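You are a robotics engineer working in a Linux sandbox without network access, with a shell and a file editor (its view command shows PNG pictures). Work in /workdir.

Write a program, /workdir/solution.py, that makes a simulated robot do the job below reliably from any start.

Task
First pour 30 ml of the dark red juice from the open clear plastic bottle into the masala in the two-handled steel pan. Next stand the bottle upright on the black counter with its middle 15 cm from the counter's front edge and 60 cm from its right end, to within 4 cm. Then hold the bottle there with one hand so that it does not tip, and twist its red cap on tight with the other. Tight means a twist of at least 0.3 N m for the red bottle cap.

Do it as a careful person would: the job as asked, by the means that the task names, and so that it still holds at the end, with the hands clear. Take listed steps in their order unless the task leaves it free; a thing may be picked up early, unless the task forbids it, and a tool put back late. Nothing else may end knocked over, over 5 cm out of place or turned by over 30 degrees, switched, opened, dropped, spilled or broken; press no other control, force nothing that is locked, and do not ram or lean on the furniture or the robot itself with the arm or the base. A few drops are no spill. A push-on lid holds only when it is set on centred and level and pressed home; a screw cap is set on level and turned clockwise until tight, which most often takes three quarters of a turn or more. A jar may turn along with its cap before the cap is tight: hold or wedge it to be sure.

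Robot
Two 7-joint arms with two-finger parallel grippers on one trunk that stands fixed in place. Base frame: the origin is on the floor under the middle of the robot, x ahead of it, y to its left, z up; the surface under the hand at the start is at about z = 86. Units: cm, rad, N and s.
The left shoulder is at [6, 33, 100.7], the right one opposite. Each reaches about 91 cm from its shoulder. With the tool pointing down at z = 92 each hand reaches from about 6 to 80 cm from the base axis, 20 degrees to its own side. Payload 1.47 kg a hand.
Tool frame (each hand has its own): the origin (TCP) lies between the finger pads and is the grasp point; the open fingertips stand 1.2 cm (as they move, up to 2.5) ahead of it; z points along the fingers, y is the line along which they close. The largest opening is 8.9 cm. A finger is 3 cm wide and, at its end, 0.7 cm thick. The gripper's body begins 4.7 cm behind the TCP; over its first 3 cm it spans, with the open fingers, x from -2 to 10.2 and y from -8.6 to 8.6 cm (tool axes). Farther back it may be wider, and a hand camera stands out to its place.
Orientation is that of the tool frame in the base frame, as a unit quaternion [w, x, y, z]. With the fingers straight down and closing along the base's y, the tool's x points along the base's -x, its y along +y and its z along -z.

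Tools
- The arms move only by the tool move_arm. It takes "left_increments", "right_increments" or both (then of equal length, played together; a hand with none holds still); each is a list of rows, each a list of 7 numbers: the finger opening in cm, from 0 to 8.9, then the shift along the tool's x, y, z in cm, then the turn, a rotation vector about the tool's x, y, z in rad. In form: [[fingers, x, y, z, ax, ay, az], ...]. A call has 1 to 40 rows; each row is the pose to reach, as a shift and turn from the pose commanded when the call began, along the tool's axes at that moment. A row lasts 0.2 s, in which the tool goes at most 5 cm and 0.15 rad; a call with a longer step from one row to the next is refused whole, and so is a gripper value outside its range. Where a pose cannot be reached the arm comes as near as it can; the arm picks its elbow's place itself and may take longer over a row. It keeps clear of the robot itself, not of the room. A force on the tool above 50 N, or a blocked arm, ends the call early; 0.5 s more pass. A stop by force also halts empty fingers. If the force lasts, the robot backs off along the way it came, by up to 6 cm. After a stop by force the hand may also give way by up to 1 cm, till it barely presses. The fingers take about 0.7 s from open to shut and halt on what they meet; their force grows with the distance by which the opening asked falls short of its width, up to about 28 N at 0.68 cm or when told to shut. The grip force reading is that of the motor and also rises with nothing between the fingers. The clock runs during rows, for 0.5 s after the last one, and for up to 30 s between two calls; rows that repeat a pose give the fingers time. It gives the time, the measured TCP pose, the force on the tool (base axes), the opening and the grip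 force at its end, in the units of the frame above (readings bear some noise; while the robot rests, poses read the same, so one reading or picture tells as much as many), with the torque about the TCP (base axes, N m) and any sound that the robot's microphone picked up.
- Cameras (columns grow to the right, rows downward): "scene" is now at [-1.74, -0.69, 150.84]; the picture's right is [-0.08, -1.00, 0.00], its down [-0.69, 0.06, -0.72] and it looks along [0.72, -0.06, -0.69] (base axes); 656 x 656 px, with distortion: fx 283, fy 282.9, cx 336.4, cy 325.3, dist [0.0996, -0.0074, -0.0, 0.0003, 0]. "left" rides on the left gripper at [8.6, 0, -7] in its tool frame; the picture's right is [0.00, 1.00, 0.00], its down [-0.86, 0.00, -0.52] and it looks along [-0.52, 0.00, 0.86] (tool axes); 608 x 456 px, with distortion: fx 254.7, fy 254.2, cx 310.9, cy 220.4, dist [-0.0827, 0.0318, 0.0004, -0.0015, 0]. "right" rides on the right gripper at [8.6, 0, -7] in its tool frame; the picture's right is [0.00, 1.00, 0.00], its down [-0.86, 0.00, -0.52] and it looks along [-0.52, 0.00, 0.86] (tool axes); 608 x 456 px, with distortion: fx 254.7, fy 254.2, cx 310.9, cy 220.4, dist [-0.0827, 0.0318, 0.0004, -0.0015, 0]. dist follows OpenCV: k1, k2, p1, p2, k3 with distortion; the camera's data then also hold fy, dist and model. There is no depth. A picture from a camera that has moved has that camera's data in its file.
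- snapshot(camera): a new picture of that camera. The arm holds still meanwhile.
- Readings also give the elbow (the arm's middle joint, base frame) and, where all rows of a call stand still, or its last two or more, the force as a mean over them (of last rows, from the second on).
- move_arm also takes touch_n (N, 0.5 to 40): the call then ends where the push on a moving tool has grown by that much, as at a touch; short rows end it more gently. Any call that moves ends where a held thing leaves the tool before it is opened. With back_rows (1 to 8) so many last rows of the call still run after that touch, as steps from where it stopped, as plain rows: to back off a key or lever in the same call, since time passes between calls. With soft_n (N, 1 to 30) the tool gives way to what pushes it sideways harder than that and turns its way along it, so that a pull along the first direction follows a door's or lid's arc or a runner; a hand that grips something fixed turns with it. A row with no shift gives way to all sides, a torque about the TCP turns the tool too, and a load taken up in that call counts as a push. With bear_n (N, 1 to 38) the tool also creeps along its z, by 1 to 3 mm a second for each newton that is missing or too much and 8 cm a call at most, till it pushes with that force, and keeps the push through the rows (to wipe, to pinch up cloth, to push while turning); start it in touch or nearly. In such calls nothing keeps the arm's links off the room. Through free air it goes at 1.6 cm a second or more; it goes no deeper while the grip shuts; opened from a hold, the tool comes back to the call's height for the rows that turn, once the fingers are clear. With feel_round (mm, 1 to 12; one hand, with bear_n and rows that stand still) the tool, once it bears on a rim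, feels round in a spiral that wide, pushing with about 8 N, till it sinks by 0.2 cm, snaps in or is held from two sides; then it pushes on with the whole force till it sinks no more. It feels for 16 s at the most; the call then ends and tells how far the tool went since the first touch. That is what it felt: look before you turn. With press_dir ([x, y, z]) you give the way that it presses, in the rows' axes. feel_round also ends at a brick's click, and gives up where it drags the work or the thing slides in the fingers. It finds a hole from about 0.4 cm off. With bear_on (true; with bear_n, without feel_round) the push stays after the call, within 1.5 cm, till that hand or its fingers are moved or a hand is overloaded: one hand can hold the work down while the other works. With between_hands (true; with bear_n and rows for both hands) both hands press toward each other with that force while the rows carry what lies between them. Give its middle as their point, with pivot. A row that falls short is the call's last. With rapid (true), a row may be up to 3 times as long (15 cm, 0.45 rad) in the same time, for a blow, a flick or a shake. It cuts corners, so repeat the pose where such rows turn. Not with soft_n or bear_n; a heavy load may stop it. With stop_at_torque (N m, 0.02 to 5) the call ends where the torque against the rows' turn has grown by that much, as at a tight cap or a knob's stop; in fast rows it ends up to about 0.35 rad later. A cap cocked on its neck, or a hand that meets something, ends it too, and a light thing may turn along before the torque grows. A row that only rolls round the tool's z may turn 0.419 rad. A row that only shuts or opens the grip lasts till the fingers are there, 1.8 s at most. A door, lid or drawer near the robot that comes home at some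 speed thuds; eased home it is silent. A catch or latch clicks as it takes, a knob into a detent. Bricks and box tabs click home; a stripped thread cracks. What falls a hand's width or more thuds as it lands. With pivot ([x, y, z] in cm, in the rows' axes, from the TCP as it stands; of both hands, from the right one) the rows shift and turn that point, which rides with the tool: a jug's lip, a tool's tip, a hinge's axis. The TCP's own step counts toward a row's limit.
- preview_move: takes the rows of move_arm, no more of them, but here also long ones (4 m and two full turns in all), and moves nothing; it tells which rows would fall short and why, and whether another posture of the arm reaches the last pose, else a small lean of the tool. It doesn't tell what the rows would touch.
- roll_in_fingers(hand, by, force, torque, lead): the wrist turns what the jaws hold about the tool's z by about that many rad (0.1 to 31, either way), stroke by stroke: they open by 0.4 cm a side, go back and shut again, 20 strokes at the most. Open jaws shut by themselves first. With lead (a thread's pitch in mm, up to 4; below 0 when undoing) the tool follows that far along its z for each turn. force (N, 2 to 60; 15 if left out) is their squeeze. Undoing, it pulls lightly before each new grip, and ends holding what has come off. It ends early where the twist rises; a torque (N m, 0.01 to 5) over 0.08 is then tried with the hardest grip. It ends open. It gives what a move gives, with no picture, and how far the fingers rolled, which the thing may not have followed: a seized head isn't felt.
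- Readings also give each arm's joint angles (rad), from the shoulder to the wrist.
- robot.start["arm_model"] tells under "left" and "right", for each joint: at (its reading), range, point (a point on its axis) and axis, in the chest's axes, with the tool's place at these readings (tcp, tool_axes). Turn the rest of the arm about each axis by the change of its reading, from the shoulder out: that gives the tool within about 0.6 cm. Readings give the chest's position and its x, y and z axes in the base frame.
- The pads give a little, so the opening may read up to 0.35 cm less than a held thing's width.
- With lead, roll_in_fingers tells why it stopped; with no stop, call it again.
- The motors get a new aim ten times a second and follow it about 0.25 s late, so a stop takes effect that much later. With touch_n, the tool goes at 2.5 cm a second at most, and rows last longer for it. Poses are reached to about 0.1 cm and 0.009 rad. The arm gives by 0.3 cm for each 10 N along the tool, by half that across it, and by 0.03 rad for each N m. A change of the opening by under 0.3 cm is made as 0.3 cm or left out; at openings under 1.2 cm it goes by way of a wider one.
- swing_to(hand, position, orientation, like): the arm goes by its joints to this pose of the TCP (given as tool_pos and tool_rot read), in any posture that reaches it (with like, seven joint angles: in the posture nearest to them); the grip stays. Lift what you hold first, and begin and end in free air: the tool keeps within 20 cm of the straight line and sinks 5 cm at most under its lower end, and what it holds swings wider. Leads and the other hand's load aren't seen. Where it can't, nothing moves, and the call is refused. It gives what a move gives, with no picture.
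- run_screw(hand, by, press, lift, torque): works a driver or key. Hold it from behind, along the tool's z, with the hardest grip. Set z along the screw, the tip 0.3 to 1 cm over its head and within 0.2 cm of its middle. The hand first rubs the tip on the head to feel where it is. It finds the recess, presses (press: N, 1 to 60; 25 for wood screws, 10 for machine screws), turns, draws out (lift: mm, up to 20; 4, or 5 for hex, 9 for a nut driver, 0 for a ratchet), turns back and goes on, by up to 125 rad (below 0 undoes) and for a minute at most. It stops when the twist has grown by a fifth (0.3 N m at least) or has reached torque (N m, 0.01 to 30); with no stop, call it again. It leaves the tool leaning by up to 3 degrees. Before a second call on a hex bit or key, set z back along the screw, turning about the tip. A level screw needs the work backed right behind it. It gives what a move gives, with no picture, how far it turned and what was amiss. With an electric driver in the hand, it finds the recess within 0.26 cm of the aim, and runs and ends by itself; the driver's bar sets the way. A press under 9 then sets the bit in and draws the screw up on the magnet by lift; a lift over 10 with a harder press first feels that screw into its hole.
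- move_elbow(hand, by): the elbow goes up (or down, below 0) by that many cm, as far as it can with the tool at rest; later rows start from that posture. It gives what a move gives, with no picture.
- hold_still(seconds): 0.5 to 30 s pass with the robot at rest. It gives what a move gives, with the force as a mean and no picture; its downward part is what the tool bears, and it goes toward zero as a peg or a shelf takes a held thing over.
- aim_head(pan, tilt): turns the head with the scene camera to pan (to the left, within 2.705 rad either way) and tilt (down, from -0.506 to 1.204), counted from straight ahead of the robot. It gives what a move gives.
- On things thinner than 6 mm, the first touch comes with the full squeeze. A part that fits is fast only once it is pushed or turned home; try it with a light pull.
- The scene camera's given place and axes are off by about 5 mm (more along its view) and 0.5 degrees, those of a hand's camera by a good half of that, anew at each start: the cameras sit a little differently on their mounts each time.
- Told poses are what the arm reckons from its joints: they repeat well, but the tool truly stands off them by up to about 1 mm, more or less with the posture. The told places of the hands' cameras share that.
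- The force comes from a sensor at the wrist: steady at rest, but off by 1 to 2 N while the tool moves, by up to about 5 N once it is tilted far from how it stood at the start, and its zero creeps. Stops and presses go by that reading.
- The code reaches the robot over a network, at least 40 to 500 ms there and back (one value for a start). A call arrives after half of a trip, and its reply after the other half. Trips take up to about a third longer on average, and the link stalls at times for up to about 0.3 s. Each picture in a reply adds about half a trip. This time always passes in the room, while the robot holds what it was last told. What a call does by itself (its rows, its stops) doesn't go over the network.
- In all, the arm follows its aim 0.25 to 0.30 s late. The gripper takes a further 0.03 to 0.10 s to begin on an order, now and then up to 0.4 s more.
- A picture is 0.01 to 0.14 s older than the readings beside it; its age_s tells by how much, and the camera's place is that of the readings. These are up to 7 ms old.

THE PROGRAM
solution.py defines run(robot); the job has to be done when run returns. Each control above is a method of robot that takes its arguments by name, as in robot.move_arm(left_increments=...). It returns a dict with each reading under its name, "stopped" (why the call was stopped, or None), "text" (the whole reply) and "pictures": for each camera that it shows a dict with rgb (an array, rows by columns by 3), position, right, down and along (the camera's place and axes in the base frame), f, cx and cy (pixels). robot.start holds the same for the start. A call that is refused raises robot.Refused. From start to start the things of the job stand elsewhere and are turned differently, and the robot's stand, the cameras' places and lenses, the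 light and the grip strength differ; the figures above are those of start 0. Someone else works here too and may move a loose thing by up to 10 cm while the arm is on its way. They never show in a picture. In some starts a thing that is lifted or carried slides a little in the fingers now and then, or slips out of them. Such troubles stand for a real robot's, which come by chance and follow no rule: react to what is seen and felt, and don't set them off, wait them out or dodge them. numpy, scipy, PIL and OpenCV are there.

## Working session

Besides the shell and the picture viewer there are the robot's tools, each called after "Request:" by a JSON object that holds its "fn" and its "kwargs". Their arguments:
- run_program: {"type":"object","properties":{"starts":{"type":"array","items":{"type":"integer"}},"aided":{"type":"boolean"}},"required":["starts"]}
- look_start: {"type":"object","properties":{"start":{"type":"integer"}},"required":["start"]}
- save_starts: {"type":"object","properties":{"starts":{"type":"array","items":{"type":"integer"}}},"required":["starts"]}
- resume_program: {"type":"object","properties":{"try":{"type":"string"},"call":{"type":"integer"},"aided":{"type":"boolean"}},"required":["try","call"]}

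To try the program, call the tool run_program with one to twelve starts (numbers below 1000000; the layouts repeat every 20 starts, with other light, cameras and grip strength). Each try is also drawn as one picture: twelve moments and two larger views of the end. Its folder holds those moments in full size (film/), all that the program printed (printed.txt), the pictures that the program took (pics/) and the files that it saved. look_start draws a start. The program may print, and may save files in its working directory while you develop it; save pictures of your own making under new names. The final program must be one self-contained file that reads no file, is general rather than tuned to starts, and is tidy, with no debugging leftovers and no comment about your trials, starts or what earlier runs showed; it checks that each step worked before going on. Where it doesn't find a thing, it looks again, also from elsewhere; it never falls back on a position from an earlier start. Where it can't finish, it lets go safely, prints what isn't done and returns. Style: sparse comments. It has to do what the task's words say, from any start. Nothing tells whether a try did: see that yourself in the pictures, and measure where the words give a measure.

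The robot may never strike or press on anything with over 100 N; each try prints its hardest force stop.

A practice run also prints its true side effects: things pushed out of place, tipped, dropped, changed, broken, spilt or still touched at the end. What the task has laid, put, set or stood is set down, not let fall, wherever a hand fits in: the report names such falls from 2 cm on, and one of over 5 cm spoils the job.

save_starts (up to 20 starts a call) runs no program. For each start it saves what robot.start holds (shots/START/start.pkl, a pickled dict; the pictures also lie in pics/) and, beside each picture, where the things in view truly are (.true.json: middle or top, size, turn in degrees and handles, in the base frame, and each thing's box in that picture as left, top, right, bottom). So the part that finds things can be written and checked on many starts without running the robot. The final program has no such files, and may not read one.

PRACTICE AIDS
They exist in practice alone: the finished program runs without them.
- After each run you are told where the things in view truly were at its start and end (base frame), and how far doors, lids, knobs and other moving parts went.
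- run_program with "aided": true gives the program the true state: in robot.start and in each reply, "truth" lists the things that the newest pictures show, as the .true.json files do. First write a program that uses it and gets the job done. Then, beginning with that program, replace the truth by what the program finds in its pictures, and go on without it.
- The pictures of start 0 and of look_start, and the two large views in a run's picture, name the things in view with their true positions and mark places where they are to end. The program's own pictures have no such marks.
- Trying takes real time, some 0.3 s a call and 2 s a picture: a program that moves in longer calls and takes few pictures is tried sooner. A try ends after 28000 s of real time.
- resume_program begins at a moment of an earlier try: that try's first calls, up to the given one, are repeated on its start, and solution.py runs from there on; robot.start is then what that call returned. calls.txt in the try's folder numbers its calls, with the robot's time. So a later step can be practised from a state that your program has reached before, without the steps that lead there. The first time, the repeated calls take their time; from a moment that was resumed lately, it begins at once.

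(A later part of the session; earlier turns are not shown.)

```bash
cd /workdir; cat solution.py | sed -n 1,450p
```

```text
"""Pours 30 ml of juice into the pan, stands the bottle on its place and screws the cap on.

The left hand handles the bottle, the right hand the cap. Lengths are in cm.
"""
import cv2
import numpy as np
from scipy.ndimage import gaussian_filter1d, label, map_coordinates
from scipy.optimize import minimize
from scipy.signal import find_peaks
from scipy.spatial.transform import Rotation

UP = np.array([0.0, 0.0, 1.0])
COUNTER, CLEAR = 86.0, 114.0
FROM_FRONT, FROM_END = 15.0, 60.0
AMOUNT, TWIST = 30.0, 0.42

BOTTLE_R, BOTTLE_H, BORE_AREA, LABEL_EDGE = 3.6, 16.3, 38.5, 6.7
CAP_R, CAP_H = 2.0, 1.8
PAN_R, PAN_H = 10.2, 7.0

OPEN, CARRY_GRIP, CAP_OPEN = 8.9, 5.8, 6.5
GRIP_HEIGHT, GRIP_PITCH, CAP_REACH = 8.7, 25, 1.8
STAND_HEADING, POUR_HEADING = -70, -45

# The level that stays in the bottle after it has been held at a tilt (degrees) for POUR_TIME.
LEVELS_LEFT = (0.4, 0.5, 0.6, 0.7, 0.8, 0.9, 1.0, 1.1, 1.3, 2.0, 4.0)
TILTS = (107.0, 104.9, 103.4, 102.3, 101.4, 100.5, 99.6, 98.7, 97.1, 92.2, 82.0)
POUR_TIME = 8

# Place, heading and pitch of the right hand for a view of the counter.
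LOOKOUTS = (((42, -32, 120), 0, 108), ((48, -12, 126), 20, 92), ((38, -42, 128), -20, 105))

# Joint angles that leave each arm room for its work.
POSTURES = {'left': [0, -0.29, 0.07, 2.69, 1.0, 1.4, 0.8], 'right': [0.4, -0.1, 0, 1.8, 0, 1.5, -2.3]}


class Unfinished(Exception):
    pass


class Setback(Unfinished):
    """A trouble after which the step can be tried again."""


# Geometry

def way(angle):
    angle = np.asarray(angle, float)
    return np.stack([np.cos(angle), np.sin(angle), 0 * angle], -1)


def toward(degrees):
    return way(np.radians(degrees))


def circle(count):
    return way(np.linspace(0, 2 * np.pi, count, endpoint=False))


def disc(radius, height):
    return np.vstack([radius * circle(12), radius / 2 * circle(6)]) + height * UP


def grid(xs, ys, z):
    x, y = np.meshgrid(xs, ys, indexing='ij')
    return np.stack([x.ravel(), y.ravel(), np.full(x.size, z)], -1)


def around(centre, reach, step):
    steps = np.arange(-reach, reach + 1e-6, step)
    return grid(centre[0] + steps, centre[1] + steps, centre[2])


def at_height(place, z):
    return np.array([place[0], place[1], z])


def apart(a, b):
    return float(np.hypot(a[0] - b[0], a[1] - b[1]))


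def tool(heading, pitch):
    """Fingers along heading, pitched down (degrees), with the camera under or behind them."""
    pitch = np.radians(pitch)
    z = np.cos(pitch) * toward(heading) - np.sin(pitch) * UP
    x = -np.sin(pitch) * toward(heading) - np.cos(pitch) * UP
    return np.column_stack([x, np.cross(z, x), z])


def grip_pose(foot, heading, back=0.5, lift=0.0):
    return at_height(foot, COUNTER + GRIP_HEIGHT + lift) - back * toward(heading), tool(heading, GRIP_PITCH)


def pour_pose(pan, tilt):
    """The bottle's lip stays over the pan's middle and comes down as the bottle tilts."""
    ahead, mouthward = toward(POUR_HEADING), toward(POUR_HEADING + 90)
    turn = Rotation.from_rotvec(-np.radians(tilt) * ahead).as_matrix()
    lip = (BOTTLE_H - GRIP_HEIGHT) * UP + 1.5 * mouthward + 0.8 * ahead
    height = PAN_H + 10.5 + 14 * max(0, 1 - tilt / 80)
    return pan + height * UP - mouthward - turn @ lip, turn @ tool(POUR_HEADING, GRIP_PITCH)


def tilt_for(level):
    return float(np.interp(level, LEVELS_LEFT, TILTS))


# Seeing

class View:
    """A picture whose colours (as logarithms) are looked up at points of the room."""

    def __init__(self, picture):
        self.picture = picture
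        self.eye = np.array(picture['position'], float)
        self.axes = np.array([picture[k] for k in ('right', 'down', 'along')], float)
        rgb = cv2.GaussianBlur(picture['rgb'].astype(np.float32), (0, 0), 0.9)
        self.r, self.g, self.b = np.moveaxis(np.log(rgb + 8), -1, 0)
        self.light = (self.r + self.g + self.b) / 3
        self.redness = rgb[..., 0] - rgb[..., 1]

    def at(self, image, points):
        p = self.picture
        d = (points - self.eye) @ self.axes.T
        depth = np.maximum(d[..., 2], 0.1)
        x, y = d[..., 0] / depth, d[..., 1] / depth
        k1, k2, p1, p2, k3 = p['dist']
        r2 = np.minimum(x * x + y * y, 4.0)
        gain = 1 + r2 * (k1 + r2 * (k2 + r2 * k3))
        u = x * gain + 2 * p1 * x * y + p2 * (r2 + 2 * x * x)
        v = y * gain + p1 * (r2 + 2 * y * y) + 2 * p2 * x * y
        return map_coordinates(image, [p['fy'] * v + p['cy'], p['f'] * u + p['cx']], order=1, cval=np.nan)

    def mean(self, image, points):
        """Mean over the last axis of points; nan where many are out of the picture."""
        values = self.at(image, points)
        seen = np.isfinite(values).sum(-1)
        return np.where(seen > 0.6 * values.shape[-1], np.nansum(values, -1) / np.maximum(seen, 1), np.nan)

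    def rise(self, image, points, across, limit=0.6):
        """Mean rise of the image from points - across to points + across."""
        rises = self.at(image, points + across) - self.at(image, points - across)
        return np.nan_to_num(np.clip(rises, -limit, limit)).mean(-1)

    def bearing(self, places):
        d = places - self.eye
        return np.arctan2(d[..., 1:2], d[..., 0:1])


def best(score, places):
    values = np.concatenate([score(part) for part in np.array_split(places, len(places) // 2000 + 1)])
    values = np.nan_to_num(values, nan=-9)
    return places[np.argmax(values)].copy(), values.max()


def polish(score, place, steps):
    """Climbs to the nearest peak of score, along the given steps only."""
    simplex = np.vstack([np.zeros(len(steps)), np.eye(len(steps))])
    fit = minimize(lambda k: -score((place + k @ steps)[None])[0], simplex[0], method='Nelder-Mead',
                   options=dict(initial_simplex=simplex, xatol=0.02, fatol=1e-4))
    return place + fit.x @ steps, -fit.fun


def find_counter(view):
    """The dark top's front right corner, as x, y and turn."""
    def edges(corners, gap):
        corner = (corners * [1, 1, 0] + COUNTER * UP)[:, None]
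        back, left = way(corners[:, 2:]), way(corners[:, 2:] + np.pi / 2)
        front = corner + np.linspace(2, 55, 40)[:, None] * left
        end = corner + np.linspace(2, 20, 20)[:, None] * back
        return -view.rise(view.light, front, gap * back), -view.rise(view.light, end, gap * left)

    corners = np.vstack([grid(np.arange(15, 45.0), np.arange(-80, -45.0), turn) for turn in np.linspace(-0.15, 0.15, 11)])
    corner, _ = best(lambda c: sum(edges(c, 1.0)), corners)
    corner, _ = polish(lambda c: sum(edges(c, 0.3)), corner, np.diag([0.4, 0.4, 0.01]))
    return corner if np.min(edges(corner[None], 0.6)) > 0.25 else None


def find_pan(view, places):
    """A pool of orange masala inside a thin bright rim."""
    orange = np.minimum(view.r - view.b, 2 * (view.r - view.g))
    out = circle(48)

    def pool(p):
        middle = p[:, None] + 1.5 * way(view.bearing(p))
        return view.mean(orange, middle + disc(3.0, 2.3)) - view.mean(orange, p[:, None] + 16 * circle(12))

    def rim(p):
        ring = p[:, None] + PAN_R * out + PAN_H * UP
        return view.rise(view.light, ring - out / 2, out / 2, 0.4) - view.rise(view.light, ring + out / 2, out / 2, 0.4)

    place, _ = best(pool, places)
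    place, sharpness = best(rim, around(place, 6, 0.4))
    return place if sharpness > 0.2 and pool(place[None])[0] > 0.55 else None


def find_cap(view, places):
    """A small bright red disc with nothing red round it."""
    red = view.r - (view.g + view.b) / 2

    def score(p):
        inside = view.at(red, p[:, None] + disc(1.3, CAP_H))
        outside = view.at(red, p[:, None] + 3.8 * circle(16) + CAP_H / 2 * UP)
        return np.percentile(inside, 25, axis=1) - np.percentile(outside, 80, axis=1)

    place, value = best(score, places)
    return place if value > 0.75 else None


def fit_cap(view, middle, free=3):
    """The middle of an upright cap from its outline; with free=2 its height is taken as known."""
    strength = view.mean(view.redness, middle + disc(1.0, CAP_H / 2))
    if not strength > 25:
        return None
    red = view.redness / strength

    def outline(p, gap):
        far = way(view.bearing(p) + np.linspace(-1.4, 1.4, 30))
        near = way(view.bearing(p) + np.pi + np.linspace(-1.2, 1.2, 30))
        return -(view.rise(red, p[:, None] + (CAP_R - 0.08) * far + CAP_H / 2 * UP, gap * far, 2)
                 + view.rise(red, p[:, None] + CAP_R * near - CAP_H / 2 * UP, gap * near, 2)) / 2

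    for gap in (0.5, 0.12):
        middle, value = polish(lambda p: outline(p, gap), middle, gap * np.eye(3)[:free])
    return middle if value > 0.22 else None


def red_patch(view, middle):
    """The points of the level plane through middle at which the cap is seen."""
    points = around(middle, 4.5, 0.075)
    red = np.nan_to_num(view.at(view.redness, points)).reshape(121, 121)
    parts = label(red >= 0.25 * red.max())[0].ravel()
    return points[parts == np.argmax(np.bincount(parts[parts > 0]))]


def cap_axis(view, place):
    """How the cap lies, seen from well above: UP, -UP with its dark hollow up, or level on its side."""
    patch = red_patch(view, place + CAP_R * UP)
    across = np.cross(patch.mean(0) - view.eye, circle(24))
    across /= np.linalg.norm(across, axis=1, keepdims=True)
    axes = np.vstack([UP, circle(120)])
    along = np.abs(axes @ across.T)
    widths = 2 * CAP_R * np.sqrt(1 - along ** 2) + CAP_H * along
    axis = axes[np.argmin(np.std(widths - np.ptp(patch @ across.T, axis=0), axis=1))]
    usual, brightest = np.percentile(view.at(view.r, patch), [60, 97])
    return -axis if brightest - usual > 0.16 else axis


def find_bottle(view, places, least=0.16):
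    """A dull blue label over a clear waist over red juice."""
    blue, pink = view.b - view.r, view.r - view.g

    def band(p, heights, radius=BOTTLE_R):
        facing = way(view.bearing(p) + np.pi + np.linspace(-1.1, 1.1, 7))
        return np.concatenate([p[:, None] + radius * facing + z * UP for z in heights], 1)

    def beside(p, heights):
        side = way(view.bearing(p) + np.pi / 2)
        return np.concatenate([p[:, None] + k * side + z * UP for z in heights for k in (-5.6, -4.8, 4.8, 5.6)], 1)

    def score(p):
        sleeve = band(p, (7.2, 8.7, 10.2))
        label_blue, juice_pink = view.mean(blue, sleeve), view.mean(pink, band(p, (0.5, 0.9, 1.3), 3.3))
        over_waist = label_blue - view.mean(blue, band(p, (4.5, 5.8)))
        floor = np.concatenate([beside(p, (0.5, 1.2)), band(p, (0,), 4.5)], 1)
        signs = np.clip([np.minimum(over_waist, 1.5 - 2 * over_waist),
                         label_blue - view.mean(blue, beside(p, (7.5, 10))),
                         juice_pink - view.mean(pink, floor),
                         juice_pink - view.mean(pink, sleeve)], 1e-3, 0.5)
        return (signs.prod(0) ** 0.25 + signs.min(0)) / 2

    place, _ = best(score, places[np.hypot(*(places - view.eye)[:, :2].T) > 2 * BOTTLE_R])
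    place, value = best(score, around(place, 1.2, 0.2))
    return place if value > least else None


def fit_bottle(view, foot, reach, least):
    """The standing bottle's foot from the lower edges of its label and its juice, seen from close by."""
    paleness, pink = view.r + view.g - view.b, view.r - view.g

    def edges(p, gap):
        bearing, hem = view.bearing(p), p[:, None] + LABEL_EDGE * UP
        near, far = way(bearing + np.pi + np.linspace(-0.92, 0.92, 70)), way(bearing + np.linspace(-1.55, 1.55, 70))
        return (view.rise(paleness, hem + BOTTLE_R * far, -1.3 * gap * UP)
                + view.rise(paleness, hem + BOTTLE_R * near, -0.8 * gap * UP)
                + view.rise(pink, p[:, None] + 0.25 * UP + 3.4 * near, 0.8 * gap * UP) * 1.5)

    places = np.vstack([around(foot + z * UP, reach, 0.3) for z in np.arange(-1.05, 1.06, 0.15)])
    foot, _ = best(lambda p: edges(p, 0.25), places)
    for gap in (0.2, 0.08):
        foot, value = polish(lambda p: edges(p, gap), foot, np.diag([0.3, 0.3, 0.1]))
    return foot if value > least else None


def juice_level(view, foot):
    """The height of the far edge of the juice's surface: the edge that best parts red from not red."""
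    heights = np.arange(0.0, 3.2, 0.01)
    far = foot + 3.5 * way(view.bearing(foot) + np.linspace(-0.9, 0.9, 90))
    cast = np.nanmedian(view.at(view.r - view.g, far + np.linspace(3.5, 6, 20)[:, None, None] * UP))
    red = np.nan_to_num(view.at(np.exp(view.r - cast) - np.exp(view.g), far + heights[:, None, None] * UP))
    strips = red.reshape(len(heights), 9, 10).mean(2)
    profile = np.median(strips, 1)
    fall = -gaussian_filter1d(np.median(gaussian_filter1d(strips, 5, axis=0, order=1), 1), 2)
    edges, _ = find_peaks(fall, height=max(0.4 * fall.max(), 0.04))
    return heights[max(edges, key=lambda i: np.sum(profile[:i] - profile.mean()))] if len(edges) else None


def shoulder_offset(view, foot):
    """The picture's sideways direction, and how far the bottle's shoulder lies along it from foot."""
    middle = foot + 12 * UP
    sight = (middle - view.eye) / np.linalg.norm(middle - view.eye)
    side = np.cross(UP, sight) / np.linalg.norm(sight[:2])
    rows = middle + np.linspace(-1.5, 2.5, 21)[:, None, None] * np.cross(sight, side)
    light = np.nan_to_num(view.at(view.light, rows + 0.02 * np.arange(-320, 321)[:, None] * side))
    rise = gaussian_filter1d(light, 4, order=1)
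    shifts, halves = np.arange(-100, 101)[:, None], np.arange(100, 215)
    paired = np.minimum(rise[:, 320 + shifts - halves], -rise[:, 320 + shifts + halves]).max(2)
    score = gaussian_filter1d(np.tanh(paired / 0.04).mean(0), 2)
    return side, (0.02 * shifts[np.argmax(score), 0] if score.max() > 0.25 else None)


# Moving

class Rig:
    def __init__(self, robot):
        self.robot, self.readings = robot, robot.start
        self.arms = Arm(self, 'left'), Arm(self, 'right')

    def call(self, name, **arguments):
        reply = getattr(self.robot, name)(**arguments)
        if 'left_tool_pos' in reply:
            self.readings = reply
            for arm in self.arms:
                arm.check_hold()
        return reply

    def wait(self, seconds):
        return self.call('hold_still', seconds=seconds)

    def look(self, camera):
        return View(self.call('snapshot', camera=camera)['pictures'][camera])


class Arm:
    def __init__(self, rig, side):
        self.rig, self.side = rig, side
        self.opening, self.least_width = OPEN, None

    @property
    def place(self):
        return np.array(self.rig.readings[self.side + '_tool_pos'], float)

    @property
    def axes(self):
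        w, x, y, z = self.rig.readings[self.side + '_tool_rot']
        return Rotation.from_quat([x, y, z, w]).as_matrix()

    @property
    def width(self):
        return self.rig.readings[self.side + '_gripper_width']

    @property
    def holding(self):
        return self.least_width is not None

    def look(self):
        return self.rig.look(self.side)

    def play(self, poses, **options):
        place, axes = self.place, self.axes
        rows = [[self.opening, *axes.T @ (p - place), *Rotation.from_matrix(axes.T @ r).as_rotvec()] for p, r in poses]
        return self.rig.call('move_arm', **{self.side + '_increments': np.round(rows, 5).tolist()}, **options)

    def check_hold(self):
        slipped = f'({self.side} hand): the held thing left' in (self.rig.readings.get('stopped') or '')
        if self.holding and (slipped or self.width < self.least_width):
            self.least_width = None
            raise Setback(f'the {self.side} hand lost its hold')

    def move(self, *poses, step=4.5, turn=0.13, touch=None):
        """Goes through the poses in straight lines. With touch (N), tells whether it met something."""
        path, (place, axes) = [], (self.place, self.axes)
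        for p, r in poses:
            spin = Rotation.from_matrix(axes.T @ r).as_rotvec()
            count = int(max(np.linalg.norm(p - place) / step, np.linalg.norm(spin) / turn)) + 1
            path += [(place + k * (p - place), axes @ Rotation.from_rotvec(k * spin).as_matrix())
                     for k in np.arange(1, count + 1) / count]
            place, axes = p, r
        for first in range(0, len(path), 40):
            stopped = self.play(path[first:first + 40], **({'touch_n': touch} if touch else {}))['stopped']
            if stopped and touch:
                return True
            if stopped:
                raise Unfinished(f'the {self.side} arm was stopped: {stopped}')
        if np.linalg.norm(self.place - place) > 1.5 or Rotation.from_matrix(self.axes.T @ axes).magnitude() > 0.08:
            raise Unfinished(f'the {self.side} hand cannot reach {np.round(place)}')
        return False

    def swing(self, place, axes):
        """Takes the pose in the arm's working posture, or else in any."""
        x, y, z, w = Rotation.from_matrix(axes).as_quat().tolist()
        try:
            self.rig.call('swing_to', hand=self.side, position=place.tolist(), orientation=[w, x, y, z],
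                          like=POSTURES[self.side])
        except self.rig.robot.Refused:
            self.move((place, axes))

    def go_to_height(self, z, **options):
        return self.move((at_height(self.place, z), self.axes), **options)

    def release(self, opening):
        self.opening, self.least_width = opening, None
        self.play([(self.place, self.axes)] * 2)

    def grip(self, opening, least_width):
        self.release(opening)
        self.least_width = least_width
        self.check_hold()


# The job

class Job:
    def __init__(self, robot):
        self.rig = Rig(robot)
        self.left, self.right = self.rig.arms
        self.to_do = ['pour the juice', 'stand the bottle on its place', 'screw the cap on']
        self.heading = -90
        self.at_bottle = self.bottle_lifted = False

    def run(self):
        self.survey()
        self.pour()
        self.to_do.pop(0)
        self.retry(self.stand_and_close)
        self.to_do.clear()

    def retry(self, step):
        for _ in range(6):
            try:
                return step()
            except Setback as setback:
                print(f'Once more, as {setback}.')
        return step()

    # Finding things

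    def search(self, name, find, cameras=('scene', 'right')):
        for lookout in (None, *LOOKOUTS):
            if lookout:
                self.right_to(*lookout)
```

```bash
cd /workdir; cat solution.py | sed -n 451,900p
```

```text
            for camera in cameras:
                place = find(self.rig.look(camera))
                if place is not None:
                    return place
        raise Unfinished(f'the {name} cannot be found')

    def search_pan(self):
        return self.search('pan', lambda view: find_pan(view, self.on_counter(62, 1.5)))

    def search_bottle(self, places):
        return self.search('bottle', lambda view: find_bottle(view, places), ['scene', 'left', 'right'])

    def search_cap(self):
        return self.search('cap', lambda view: find_cap(view, self.on_counter(45, 0.7)))

    def on_counter(self, depth, step):
        places = grid(np.arange(1, depth, step), np.arange(1, 115, step), 0)
        return self.corner + places[:, :1] * self.inward + places[:, 1:2] * self.leftward

    def right_to(self, place, heading, pitch):
        arm = self.right
        arm.move((at_height(arm.place, max(arm.place[2], CLEAR)), arm.axes), (np.array(place, float), tool(heading, pitch)))

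    def withdraw_right(self):
        self.right_to(at_height(self.right.place, CLEAR), -80, 90)
        self.right_to(*LOOKOUTS[0])

    def swing_left_aside(self):
        self.left.swing(np.array([38, 36, CLEAR]), tool(-90, GRIP_PITCH))

    def survey(self):
        self.right_to(*LOOKOUTS[0])
        self.swing_left_aside()
        self.rig.call('aim_head', pan=0.0, tilt=0.8)
        x, y, turn = self.search("counter's corner", find_counter, ['right'])
        self.corner, self.inward, self.leftward = np.array([x, y, COUNTER]), way(turn), way(turn + np.pi / 2)
        self.goal = self.corner + FROM_FRONT * self.inward + FROM_END * self.leftward
        self.gauge_spot, self.cap_spot = self.goal + 13 * self.leftward, self.goal - 16 * self.leftward
        self.pan = self.search_pan()
        self.bottle = self.search_bottle(self.on_counter(42, 1.0))

    # The bottle

    def bottle_in_jaws(self, view):
        """The foot of the bottle, if it stands between the open fingers."""
        expected = at_height(self.left.place + 1.1 * toward(self.heading), COUNTER)
        foot = fit_bottle(view, expected, 2.1, least=0.7)
        if foot is not None and abs((foot - expected) @ toward(self.heading + 90)) < 1.5:
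            return foot
        return None

    def leave_bottle(self):
        arm = self.left
        if self.at_bottle:
            arm.move((arm.place - 9 * toward(self.heading), arm.axes), step=2.5)
            self.at_bottle = False
        arm.go_to_height(max(arm.place[2], CLEAR))

    def approach_bottle(self):
        """Closes in by stages, and begins anew if the bottle isn't where it was last seen."""
        arm = self.left
        for _ in range(6):
            self.right_to(*LOOKOUTS[0])
            self.leave_bottle()
            self.heading = np.interp(self.bottle[0], [36, 52], [-90, -55])
            arm.move(grip_pose(self.bottle, self.heading, 26, CLEAR - COUNTER - GRIP_HEIGHT))
            for back, lift, least in ((25, 14, 0.18), (16, 2.3, 0.16), (8, 0, 0.1)):
                arm.move(grip_pose(self.bottle, self.heading, back, lift))
                view = arm.look()
                seen = find_bottle(view, around(self.bottle, 13, 1.0), least)
                if seen is None:
                    self.leave_bottle()
                    self.swing_left_aside()
                    self.bottle = self.search_bottle(around(self.bottle, 20, 1.0))
                    break
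                shift, self.bottle = apart(seen, self.bottle), seen
                if shift > 3.5:
                    break
            else:
                foot, side = fit_bottle(view, self.bottle, 1.5, least=0.45), toward(self.heading + 90)
                if foot is not None and apart(foot, self.bottle) < 3:
                    self.bottle = self.bottle + side * ((foot - self.bottle) @ side)
                self.at_bottle = True
                arm.move(*[grip_pose(self.bottle, self.heading, back) for back in (6, 1.3)], step=2.0)
                foot = self.bottle_in_jaws(arm.look())
                if foot is not None:
                    return foot
        raise Unfinished('the bottle cannot be reached')

    def let_bottle_go(self):
        if self.left.opening != OPEN:
            self.left.release(OPEN)
            self.bottle_lifted = False
            self.rig.wait(1)

    def grasp_bottle(self, opening):
        self.let_bottle_go()
        foot = self.bottle_in_jaws(self.left.look()) if self.at_bottle else None
        self.bottle = at_height(self.approach_bottle() if foot is None else foot, COUNTER)
        self.left.move(grip_pose(self.bottle, self.heading), step=1.0)
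        self.left.grip(opening, max(opening + 0.12, 4.5))

    def lift_bottle(self, lift):
        if not (self.bottle_lifted and self.left.holding):
            self.grasp_bottle(CARRY_GRIP)
            self.bottle_lifted = True
            self.left.move(grip_pose(self.bottle, self.heading, lift=1.5), step=0.8)
            self.left.move(grip_pose(self.bottle, self.heading, lift=lift))

    def stand_bottle(self, foot, lift=8):
        """Carries the bottle over foot, lowers it till it stands, and opens the fingers round it."""
        self.lift_bottle(lift)
        arm, self.heading, self.bottle = self.left, STAND_HEADING, foot
        lift = min(arm.place[2] - COUNTER - GRIP_HEIGHT, 14)
        arm.move(grip_pose(foot, self.heading, 1.0, lift), grip_pose(foot, self.heading, 1.0, min(lift, 4)))
        lowest = grip_pose(foot, self.heading, 1.0, -1.6)
        if not arm.move(lowest, step=0.4, touch=2.5):
            raise Unfinished('the bottle did not meet the counter')
        if arm.place[2] > COUNTER + GRIP_HEIGHT + 0.4:
            arm.move(lowest, step=0.3, touch=4)
        self.let_bottle_go()
        arm.move(grip_pose(foot, self.heading, 1.0), step=1.0)

    # Pouring

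    def gauge(self):
        """Stands the bottle on the gauging spot and reads the level till two readings agree."""
        self.stand_bottle(self.gauge_spot)
        levels = []
        for _ in range(6):
            self.rig.wait(1.5)
            view = self.left.look()
            foot = self.bottle_in_jaws(view)
            if foot is None:
                raise Setback('the bottle does not stand between the fingers')
            level = juice_level(view, foot)
            if level is not None:
                levels.append(level)
            if len(levels) > 1 and abs(levels[-1] - levels[-2]) < 0.025:
                return np.mean(levels[-2:])
        if not levels:
            raise Unfinished('the level of the juice cannot be read')
        return np.median(levels)

    def tilt(self):
        upright = tool(POUR_HEADING, GRIP_PITCH).T @ UP
        return float(np.degrees(np.arccos(min((self.left.axes @ upright)[2], 1))))

    def bring_over_pan(self):
        self.lift_bottle(13)
        for _ in range(4):
            self.left.move(pour_pose(self.pan, 0))
            last, self.pan = self.pan, self.search_pan()
            if apart(last, self.pan) < 2:
                return
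        raise Unfinished('the pan does not stay in place')

    def swing_bottle(self, tilt):
        self.left.move(*[pour_pose(self.pan, angle) for angle in np.linspace(self.tilt(), tilt, 6)[1:]])

    def ease_bottle(self, tilt, rows):
        """Tilts with a soft start and end, so that the juice does not slosh."""
        shares = (1 - np.cos(np.linspace(0, np.pi, rows + 1)[1:])) / 2
        start = self.tilt()
        self.left.play([pour_pose(self.pan, start + share * (tilt - start)) for share in shares])

    def pour_at(self, tilt):
        """Holds the bottle over the pan at this tilt, and tells the tilt that it truly had."""
        self.retry(self.bring_over_pan)
        try:
            self.swing_bottle(tilt - 14)
            self.rig.wait(1.5)
            self.ease_bottle(tilt - 1.3, rows=15)
            self.left.move(pour_pose(self.pan, tilt))
            self.rig.wait(POUR_TIME)
            reached = self.tilt()
            self.ease_bottle(tilt - 14, rows=8)
            return reached
        finally:
            self.swing_bottle(0)

    def pour(self):
        """Pours a little short, reads the level, and tops up."""
        full = self.retry(self.gauge)
        aim = tilt = tilt_for(full - (AMOUNT - 0.4) / BORE_AREA)
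        for _ in range(7):
            reached = self.pour_at(tilt)
            level = self.retry(self.gauge)
            poured = (full - level) * BORE_AREA
            print(f'{poured:.1f} ml poured.')
            if poured > AMOUNT - 2.5:
                return
            # Part of a shortfall is chance, so only part of it is made up for.
            tilt = max(tilt, reached) + np.clip(0.7 * (aim - tilt_for(level)), 0.3, 5)
        raise Unfinished(f'only {poured:.0f} ml came out')

    # The cap

    def make_room(self, cap):
        """Stands the bottle well to the left of the cap."""
        spot = self.goal + np.clip((cap - self.goal) @ self.leftward + 21, 13, 33) * self.leftward
        if (spot - self.bottle) @ self.leftward > 3:
            self.right_to(*LOOKOUTS[0])
            self.stand_bottle(spot)

    def approach_cap(self):
        """Brings the open fingers round the cap, and gives the cap's axis."""
        arm, axes = self.right, tool(-20, 90)
        arm.release(CAP_OPEN)
        for _ in range(6):
            cap = self.search_cap()
            self.make_room(cap)
            self.right_to(at_height(cap, CLEAR), -20, 90)
            arm.swing(arm.place, axes)
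            axis = None
            for height in (16, 7):
                arm.move((cap + height * UP, axes))
                view = arm.look()
                seen = find_cap(view, around(cap, 12, 0.5))
                if seen is not None:
                    axis = cap_axis(view, seen) if axis is None else axis
                    seen = (fit_cap(view, seen + CAP_H / 2 * UP, free=2) if axis[2]
                            else red_patch(view, seen + CAP_R * UP).mean(0))
                if seen is None or apart(seen, cap) > 3.5:
                    break
                cap = at_height(seen, COUNTER)
            else:
                heading = -20 if axis[2] else (np.degrees(np.arctan2(axis[1], axis[0])) + 170) % 180 - 170
                arm.move((cap + 7 * UP, tool(heading, 90)))
                if not arm.go_to_height(COUNTER + CAP_H / 2 + CAP_REACH, step=0.5, touch=5):
                    return axis
            self.withdraw_right()
        raise Unfinished('the cap cannot be reached')

    def put_cap_down(self, heading=-20):
        arm = self.right
        self.right_to(at_height(self.cap_spot, CLEAR), heading, 90)
        arm.go_to_height(COUNTER + 6)
        arm.go_to_height(COUNTER + 2, step=0.4, touch=3)
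        arm.release(5.2)

    def tumble_cap(self, start, end, hold):
        """A quarter turn on the cap's spot. Its middle is at hold (tool frame), and goes from height start to end."""
        def pose(height, pitch):
            return self.cap_spot + height * UP - tool(-90, pitch) @ hold, tool(-90, pitch)

        arm = self.right
        arm.move(pose(start + 0.8, 62))
        arm.move(pose(start, 62), step=0.4, touch=3)
        arm.grip(0, 3.4)
        arm.move(pose(4, 62), pose(4, 152))
        arm.move(pose(end - 1, 152), step=0.4, touch=3)
        arm.release(5.2)

    def turn_cap_over(self, axis):
        self.right.grip(0, 3.4)
        self.put_cap_down(heading=-90)
        if axis[2]:
            self.tumble_cap(CAP_H / 2, CAP_R, hold=(0.4, 0, 2.1))
        self.tumble_cap(CAP_R, CAP_H / 2, hold=(-0.9, 0, 1.8))
        self.withdraw_right()

    def take_cap(self):
        """Grips the cap twice, crosswise: then its place is known, and so is the camera's error."""
        arm = self.right
        axis = self.approach_cap()
        if axis[2] < 1:
            self.turn_cap_over(axis)
            raise Setback('the cap did not lie upright')
        arm.grip(3.4, 3.6)
        first, across = arm.place + CAP_REACH * arm.axes[:, 2], arm.axes[:, 1]
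        arm.release(5.6)
        arm.move((at_height(first, COUNTER + CAP_H / 2 + CAP_REACH), tool(-110, 90)))
        arm.grip(0, 3.4)
        middle = arm.place + CAP_REACH * arm.axes[:, 2]
        middle = at_height(middle + across * ((first - middle) @ across), COUNTER + CAP_H / 2)
        seen = fit_cap(arm.look(), middle)
        if seen is None or np.linalg.norm(seen - middle) > 2:
            arm.release(CAP_OPEN)
            raise Setback('the cap is not well between the fingers')
        self.camera_error = arm.axes.T @ (seen - middle)
        arm.go_to_height(arm.place[2] + 1.5, step=0.8)

    def hold_cap_ready(self):
        arm, pose = self.right, (at_height(self.goal - 20 * self.leftward, CLEAR - 2), tool(-25, 90))
        arm.go_to_height(CLEAR - 4)
        arm.move(pose)
        arm.swing(*pose)

    def true_view(self):
        view = self.right.look()
        view.eye -= self.right.axes @ self.camera_error
        return view

    def see_cap(self):
        """The middle of the cap that is between the fingers."""
        arm = self.right
        return fit_cap(self.true_view(), arm.place + CAP_REACH * arm.axes[:, 2])

    def find_neck(self):
        """Sights the held bottle from two sides, crosswise, with the cap over it."""
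        foot = at_height(self.left.place + 1.0 * toward(self.heading), COUNTER)
        for heading in (self.heading + 90, self.heading):
            for _ in range(3):
                self.right.move((foot + (BOTTLE_H + 6.7) * UP, tool(heading, 90)))
                side, offset = shoulder_offset(self.true_view(), foot)
                if offset is not None:
                    foot = foot + offset * side
                    if abs(offset) < 0.3:
                        break
        return foot + BOTTLE_H * UP

    def seat_cap(self, neck):
        """Lowers the cap over the neck, feeling round if it meets the rim. Gives its middle once it sits."""
        arm, axes, on_rim = self.right, tool(self.heading, 90), neck + CAP_H / 2 * UP
        for _ in range(3):
            cap = self.see_cap()
            if cap is None:
                break
            over = on_rim - axes @ arm.axes.T @ (cap - arm.place)
            arm.move((over + 1.0 * UP, axes))
            arm.move((over + 0.6 * UP, axes))
            arm.move((over - 1.6 * UP, axes), step=0.2, touch=4)
            if arm.place[2] > over[2] - 0.7:
                arm.play([(arm.place, arm.axes)] * 2, bear_n=8, feel_round=6)
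            cap = self.see_cap()
            if cap is not None and cap[2] < on_rim[2] - 0.7 and apart(cap, neck) < 1:
                return cap
            arm.go_to_height(over[2] + 3, step=0.8)
        raise Setback('the cap did not go over the neck')

    def twist_cap(self, cap):
        """Takes the seated cap squarely and turns it till it is tight; a cocked one is undone."""
        arm, turned = self.right, 0.0
        arm.release(5.2)
        arm.move((cap + CAP_REACH * UP, tool(self.heading, 90)), step=0.5)
        for _ in range(3):
            reply = self.rig.call('roll_in_fingers', hand='right', by=10, force=30, torque=TWIST, lead=3)
            turned += reply['fingers rolled']
            if 'rose to the torque' in (reply['stopped'] or ''):
                seen = self.see_cap()
                if turned > 1.2 * np.pi or (seen is not None and seen[2] < cap[2] - 0.25):
                    return
                break
        self.rig.call('roll_in_fingers', hand='right', by=-9, force=30, lead=-3)
        arm.grip(0, 3.4)
        raise Setback('the cap did not run down the thread')

    def clear_neck(self):
        """Takes the cap back to the counter, from the fingers or from the neck if it has fallen onto that."""
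        arm, top = self.right, at_height(self.bottle, COUNTER + BOTTLE_H)
        for heading in (self.heading, self.heading - 90, self.heading - 45):
            if not arm.holding:
                arm.release(CAP_OPEN)
                arm.move((top + 8 * UP, arm.axes), (top + 8 * UP, tool(heading, 90)))
                view = self.true_view()
                if find_cap(view, around(top - CAP_H / 2 * UP, 2, 0.25)) is None:
                    return self.withdraw_right()
                arm.move((red_patch(view, top).mean(0) + 5 * UP, arm.axes))
                arm.go_to_height(top[2] + 1.5, step=0.5, touch=4)
                arm.grip(0, 3.4)
            if not arm.go_to_height(top[2] + 6, step=0.4, touch=8):
                self.put_cap_down()
                return self.withdraw_right()
            arm.release(CAP_OPEN)
        raise Unfinished('the cap is stuck on the neck')

    def stand_and_close(self):
        """The cap is taken first, while the bottle is out of the right hand's way."""
        self.to_do = ['stand the bottle on its place', 'screw the cap on']
        if not self.right.holding:
            self.take_cap()
        self.hold_cap_ready()
        self.stand_bottle(self.goal, 5)
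        self.grasp_bottle(0)
        if apart(self.bottle, self.goal) > 2:
            raise Setback('the bottle does not stand on its place')
        self.to_do.pop(0)
        try:
            self.twist_cap(self.seat_cap(self.find_neck()))
        except Setback:
            self.clear_neck()
            raise

    # The end

    def clear_right(self):
        if self.right.holding:
            self.put_cap_down()
        self.right.release(CAP_OPEN)
        self.withdraw_right()

    def clear_left(self):
        if self.bottle_lifted and self.left.holding:
            self.stand_bottle(self.gauge_spot)
        self.let_bottle_go()
        self.leave_bottle()

    def hands_clear(self):
        """Puts down what is still held and draws both hands back."""
        for step in (self.clear_right, self.clear_left):
            try:
                step()
            except (Unfinished, self.rig.robot.Refused) as trouble:
                print(f'While drawing back: {trouble}.')


def run(robot):
    job = Job(robot)
    try:
        job.run()
    except (Unfinished, robot.Refused) as trouble:
        print(f'Stopped: {trouble}. Not done: {", ".join(job.to_do)}.')
    job.hands_clear()
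```

View /workdir/runs/029_start39008/film.png

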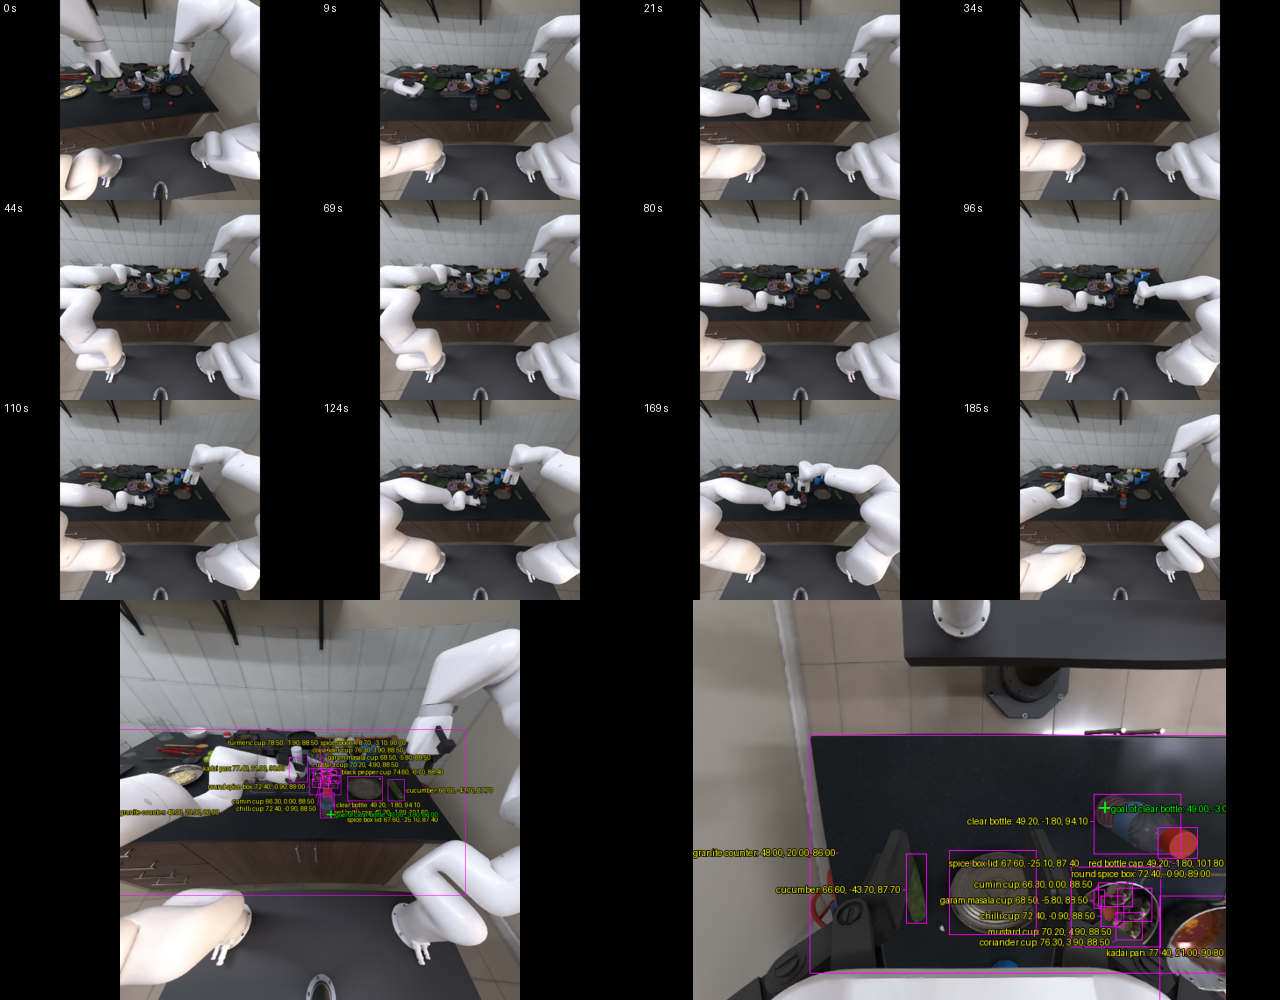

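```bash
cd /workdir; for d in runs/029_*; do echo "== $d"; cat $d/printed.txt; done; ls runs/029_start39008
```

```text
== runs/029_start30018
27.7 ml poured.
== runs/029_start31004
31.2 ml poured.
== runs/029_start32000
31.4 ml poured.
== runs/029_start33001
27.9 ml poured.
== runs/029_start34002
26.9 ml poured.
31.4 ml poured.
== runs/029_start35003
30.2 ml poured.
== runs/029_start36005
28.7 ml poured.
== runs/029_start37006
29.1 ml poured.
== runs/029_start38007
30.8 ml poured.
== runs/029_start39008
28.7 ml poured.
calls.txt
film
film.png
pics
printed.txt
solution.py
```

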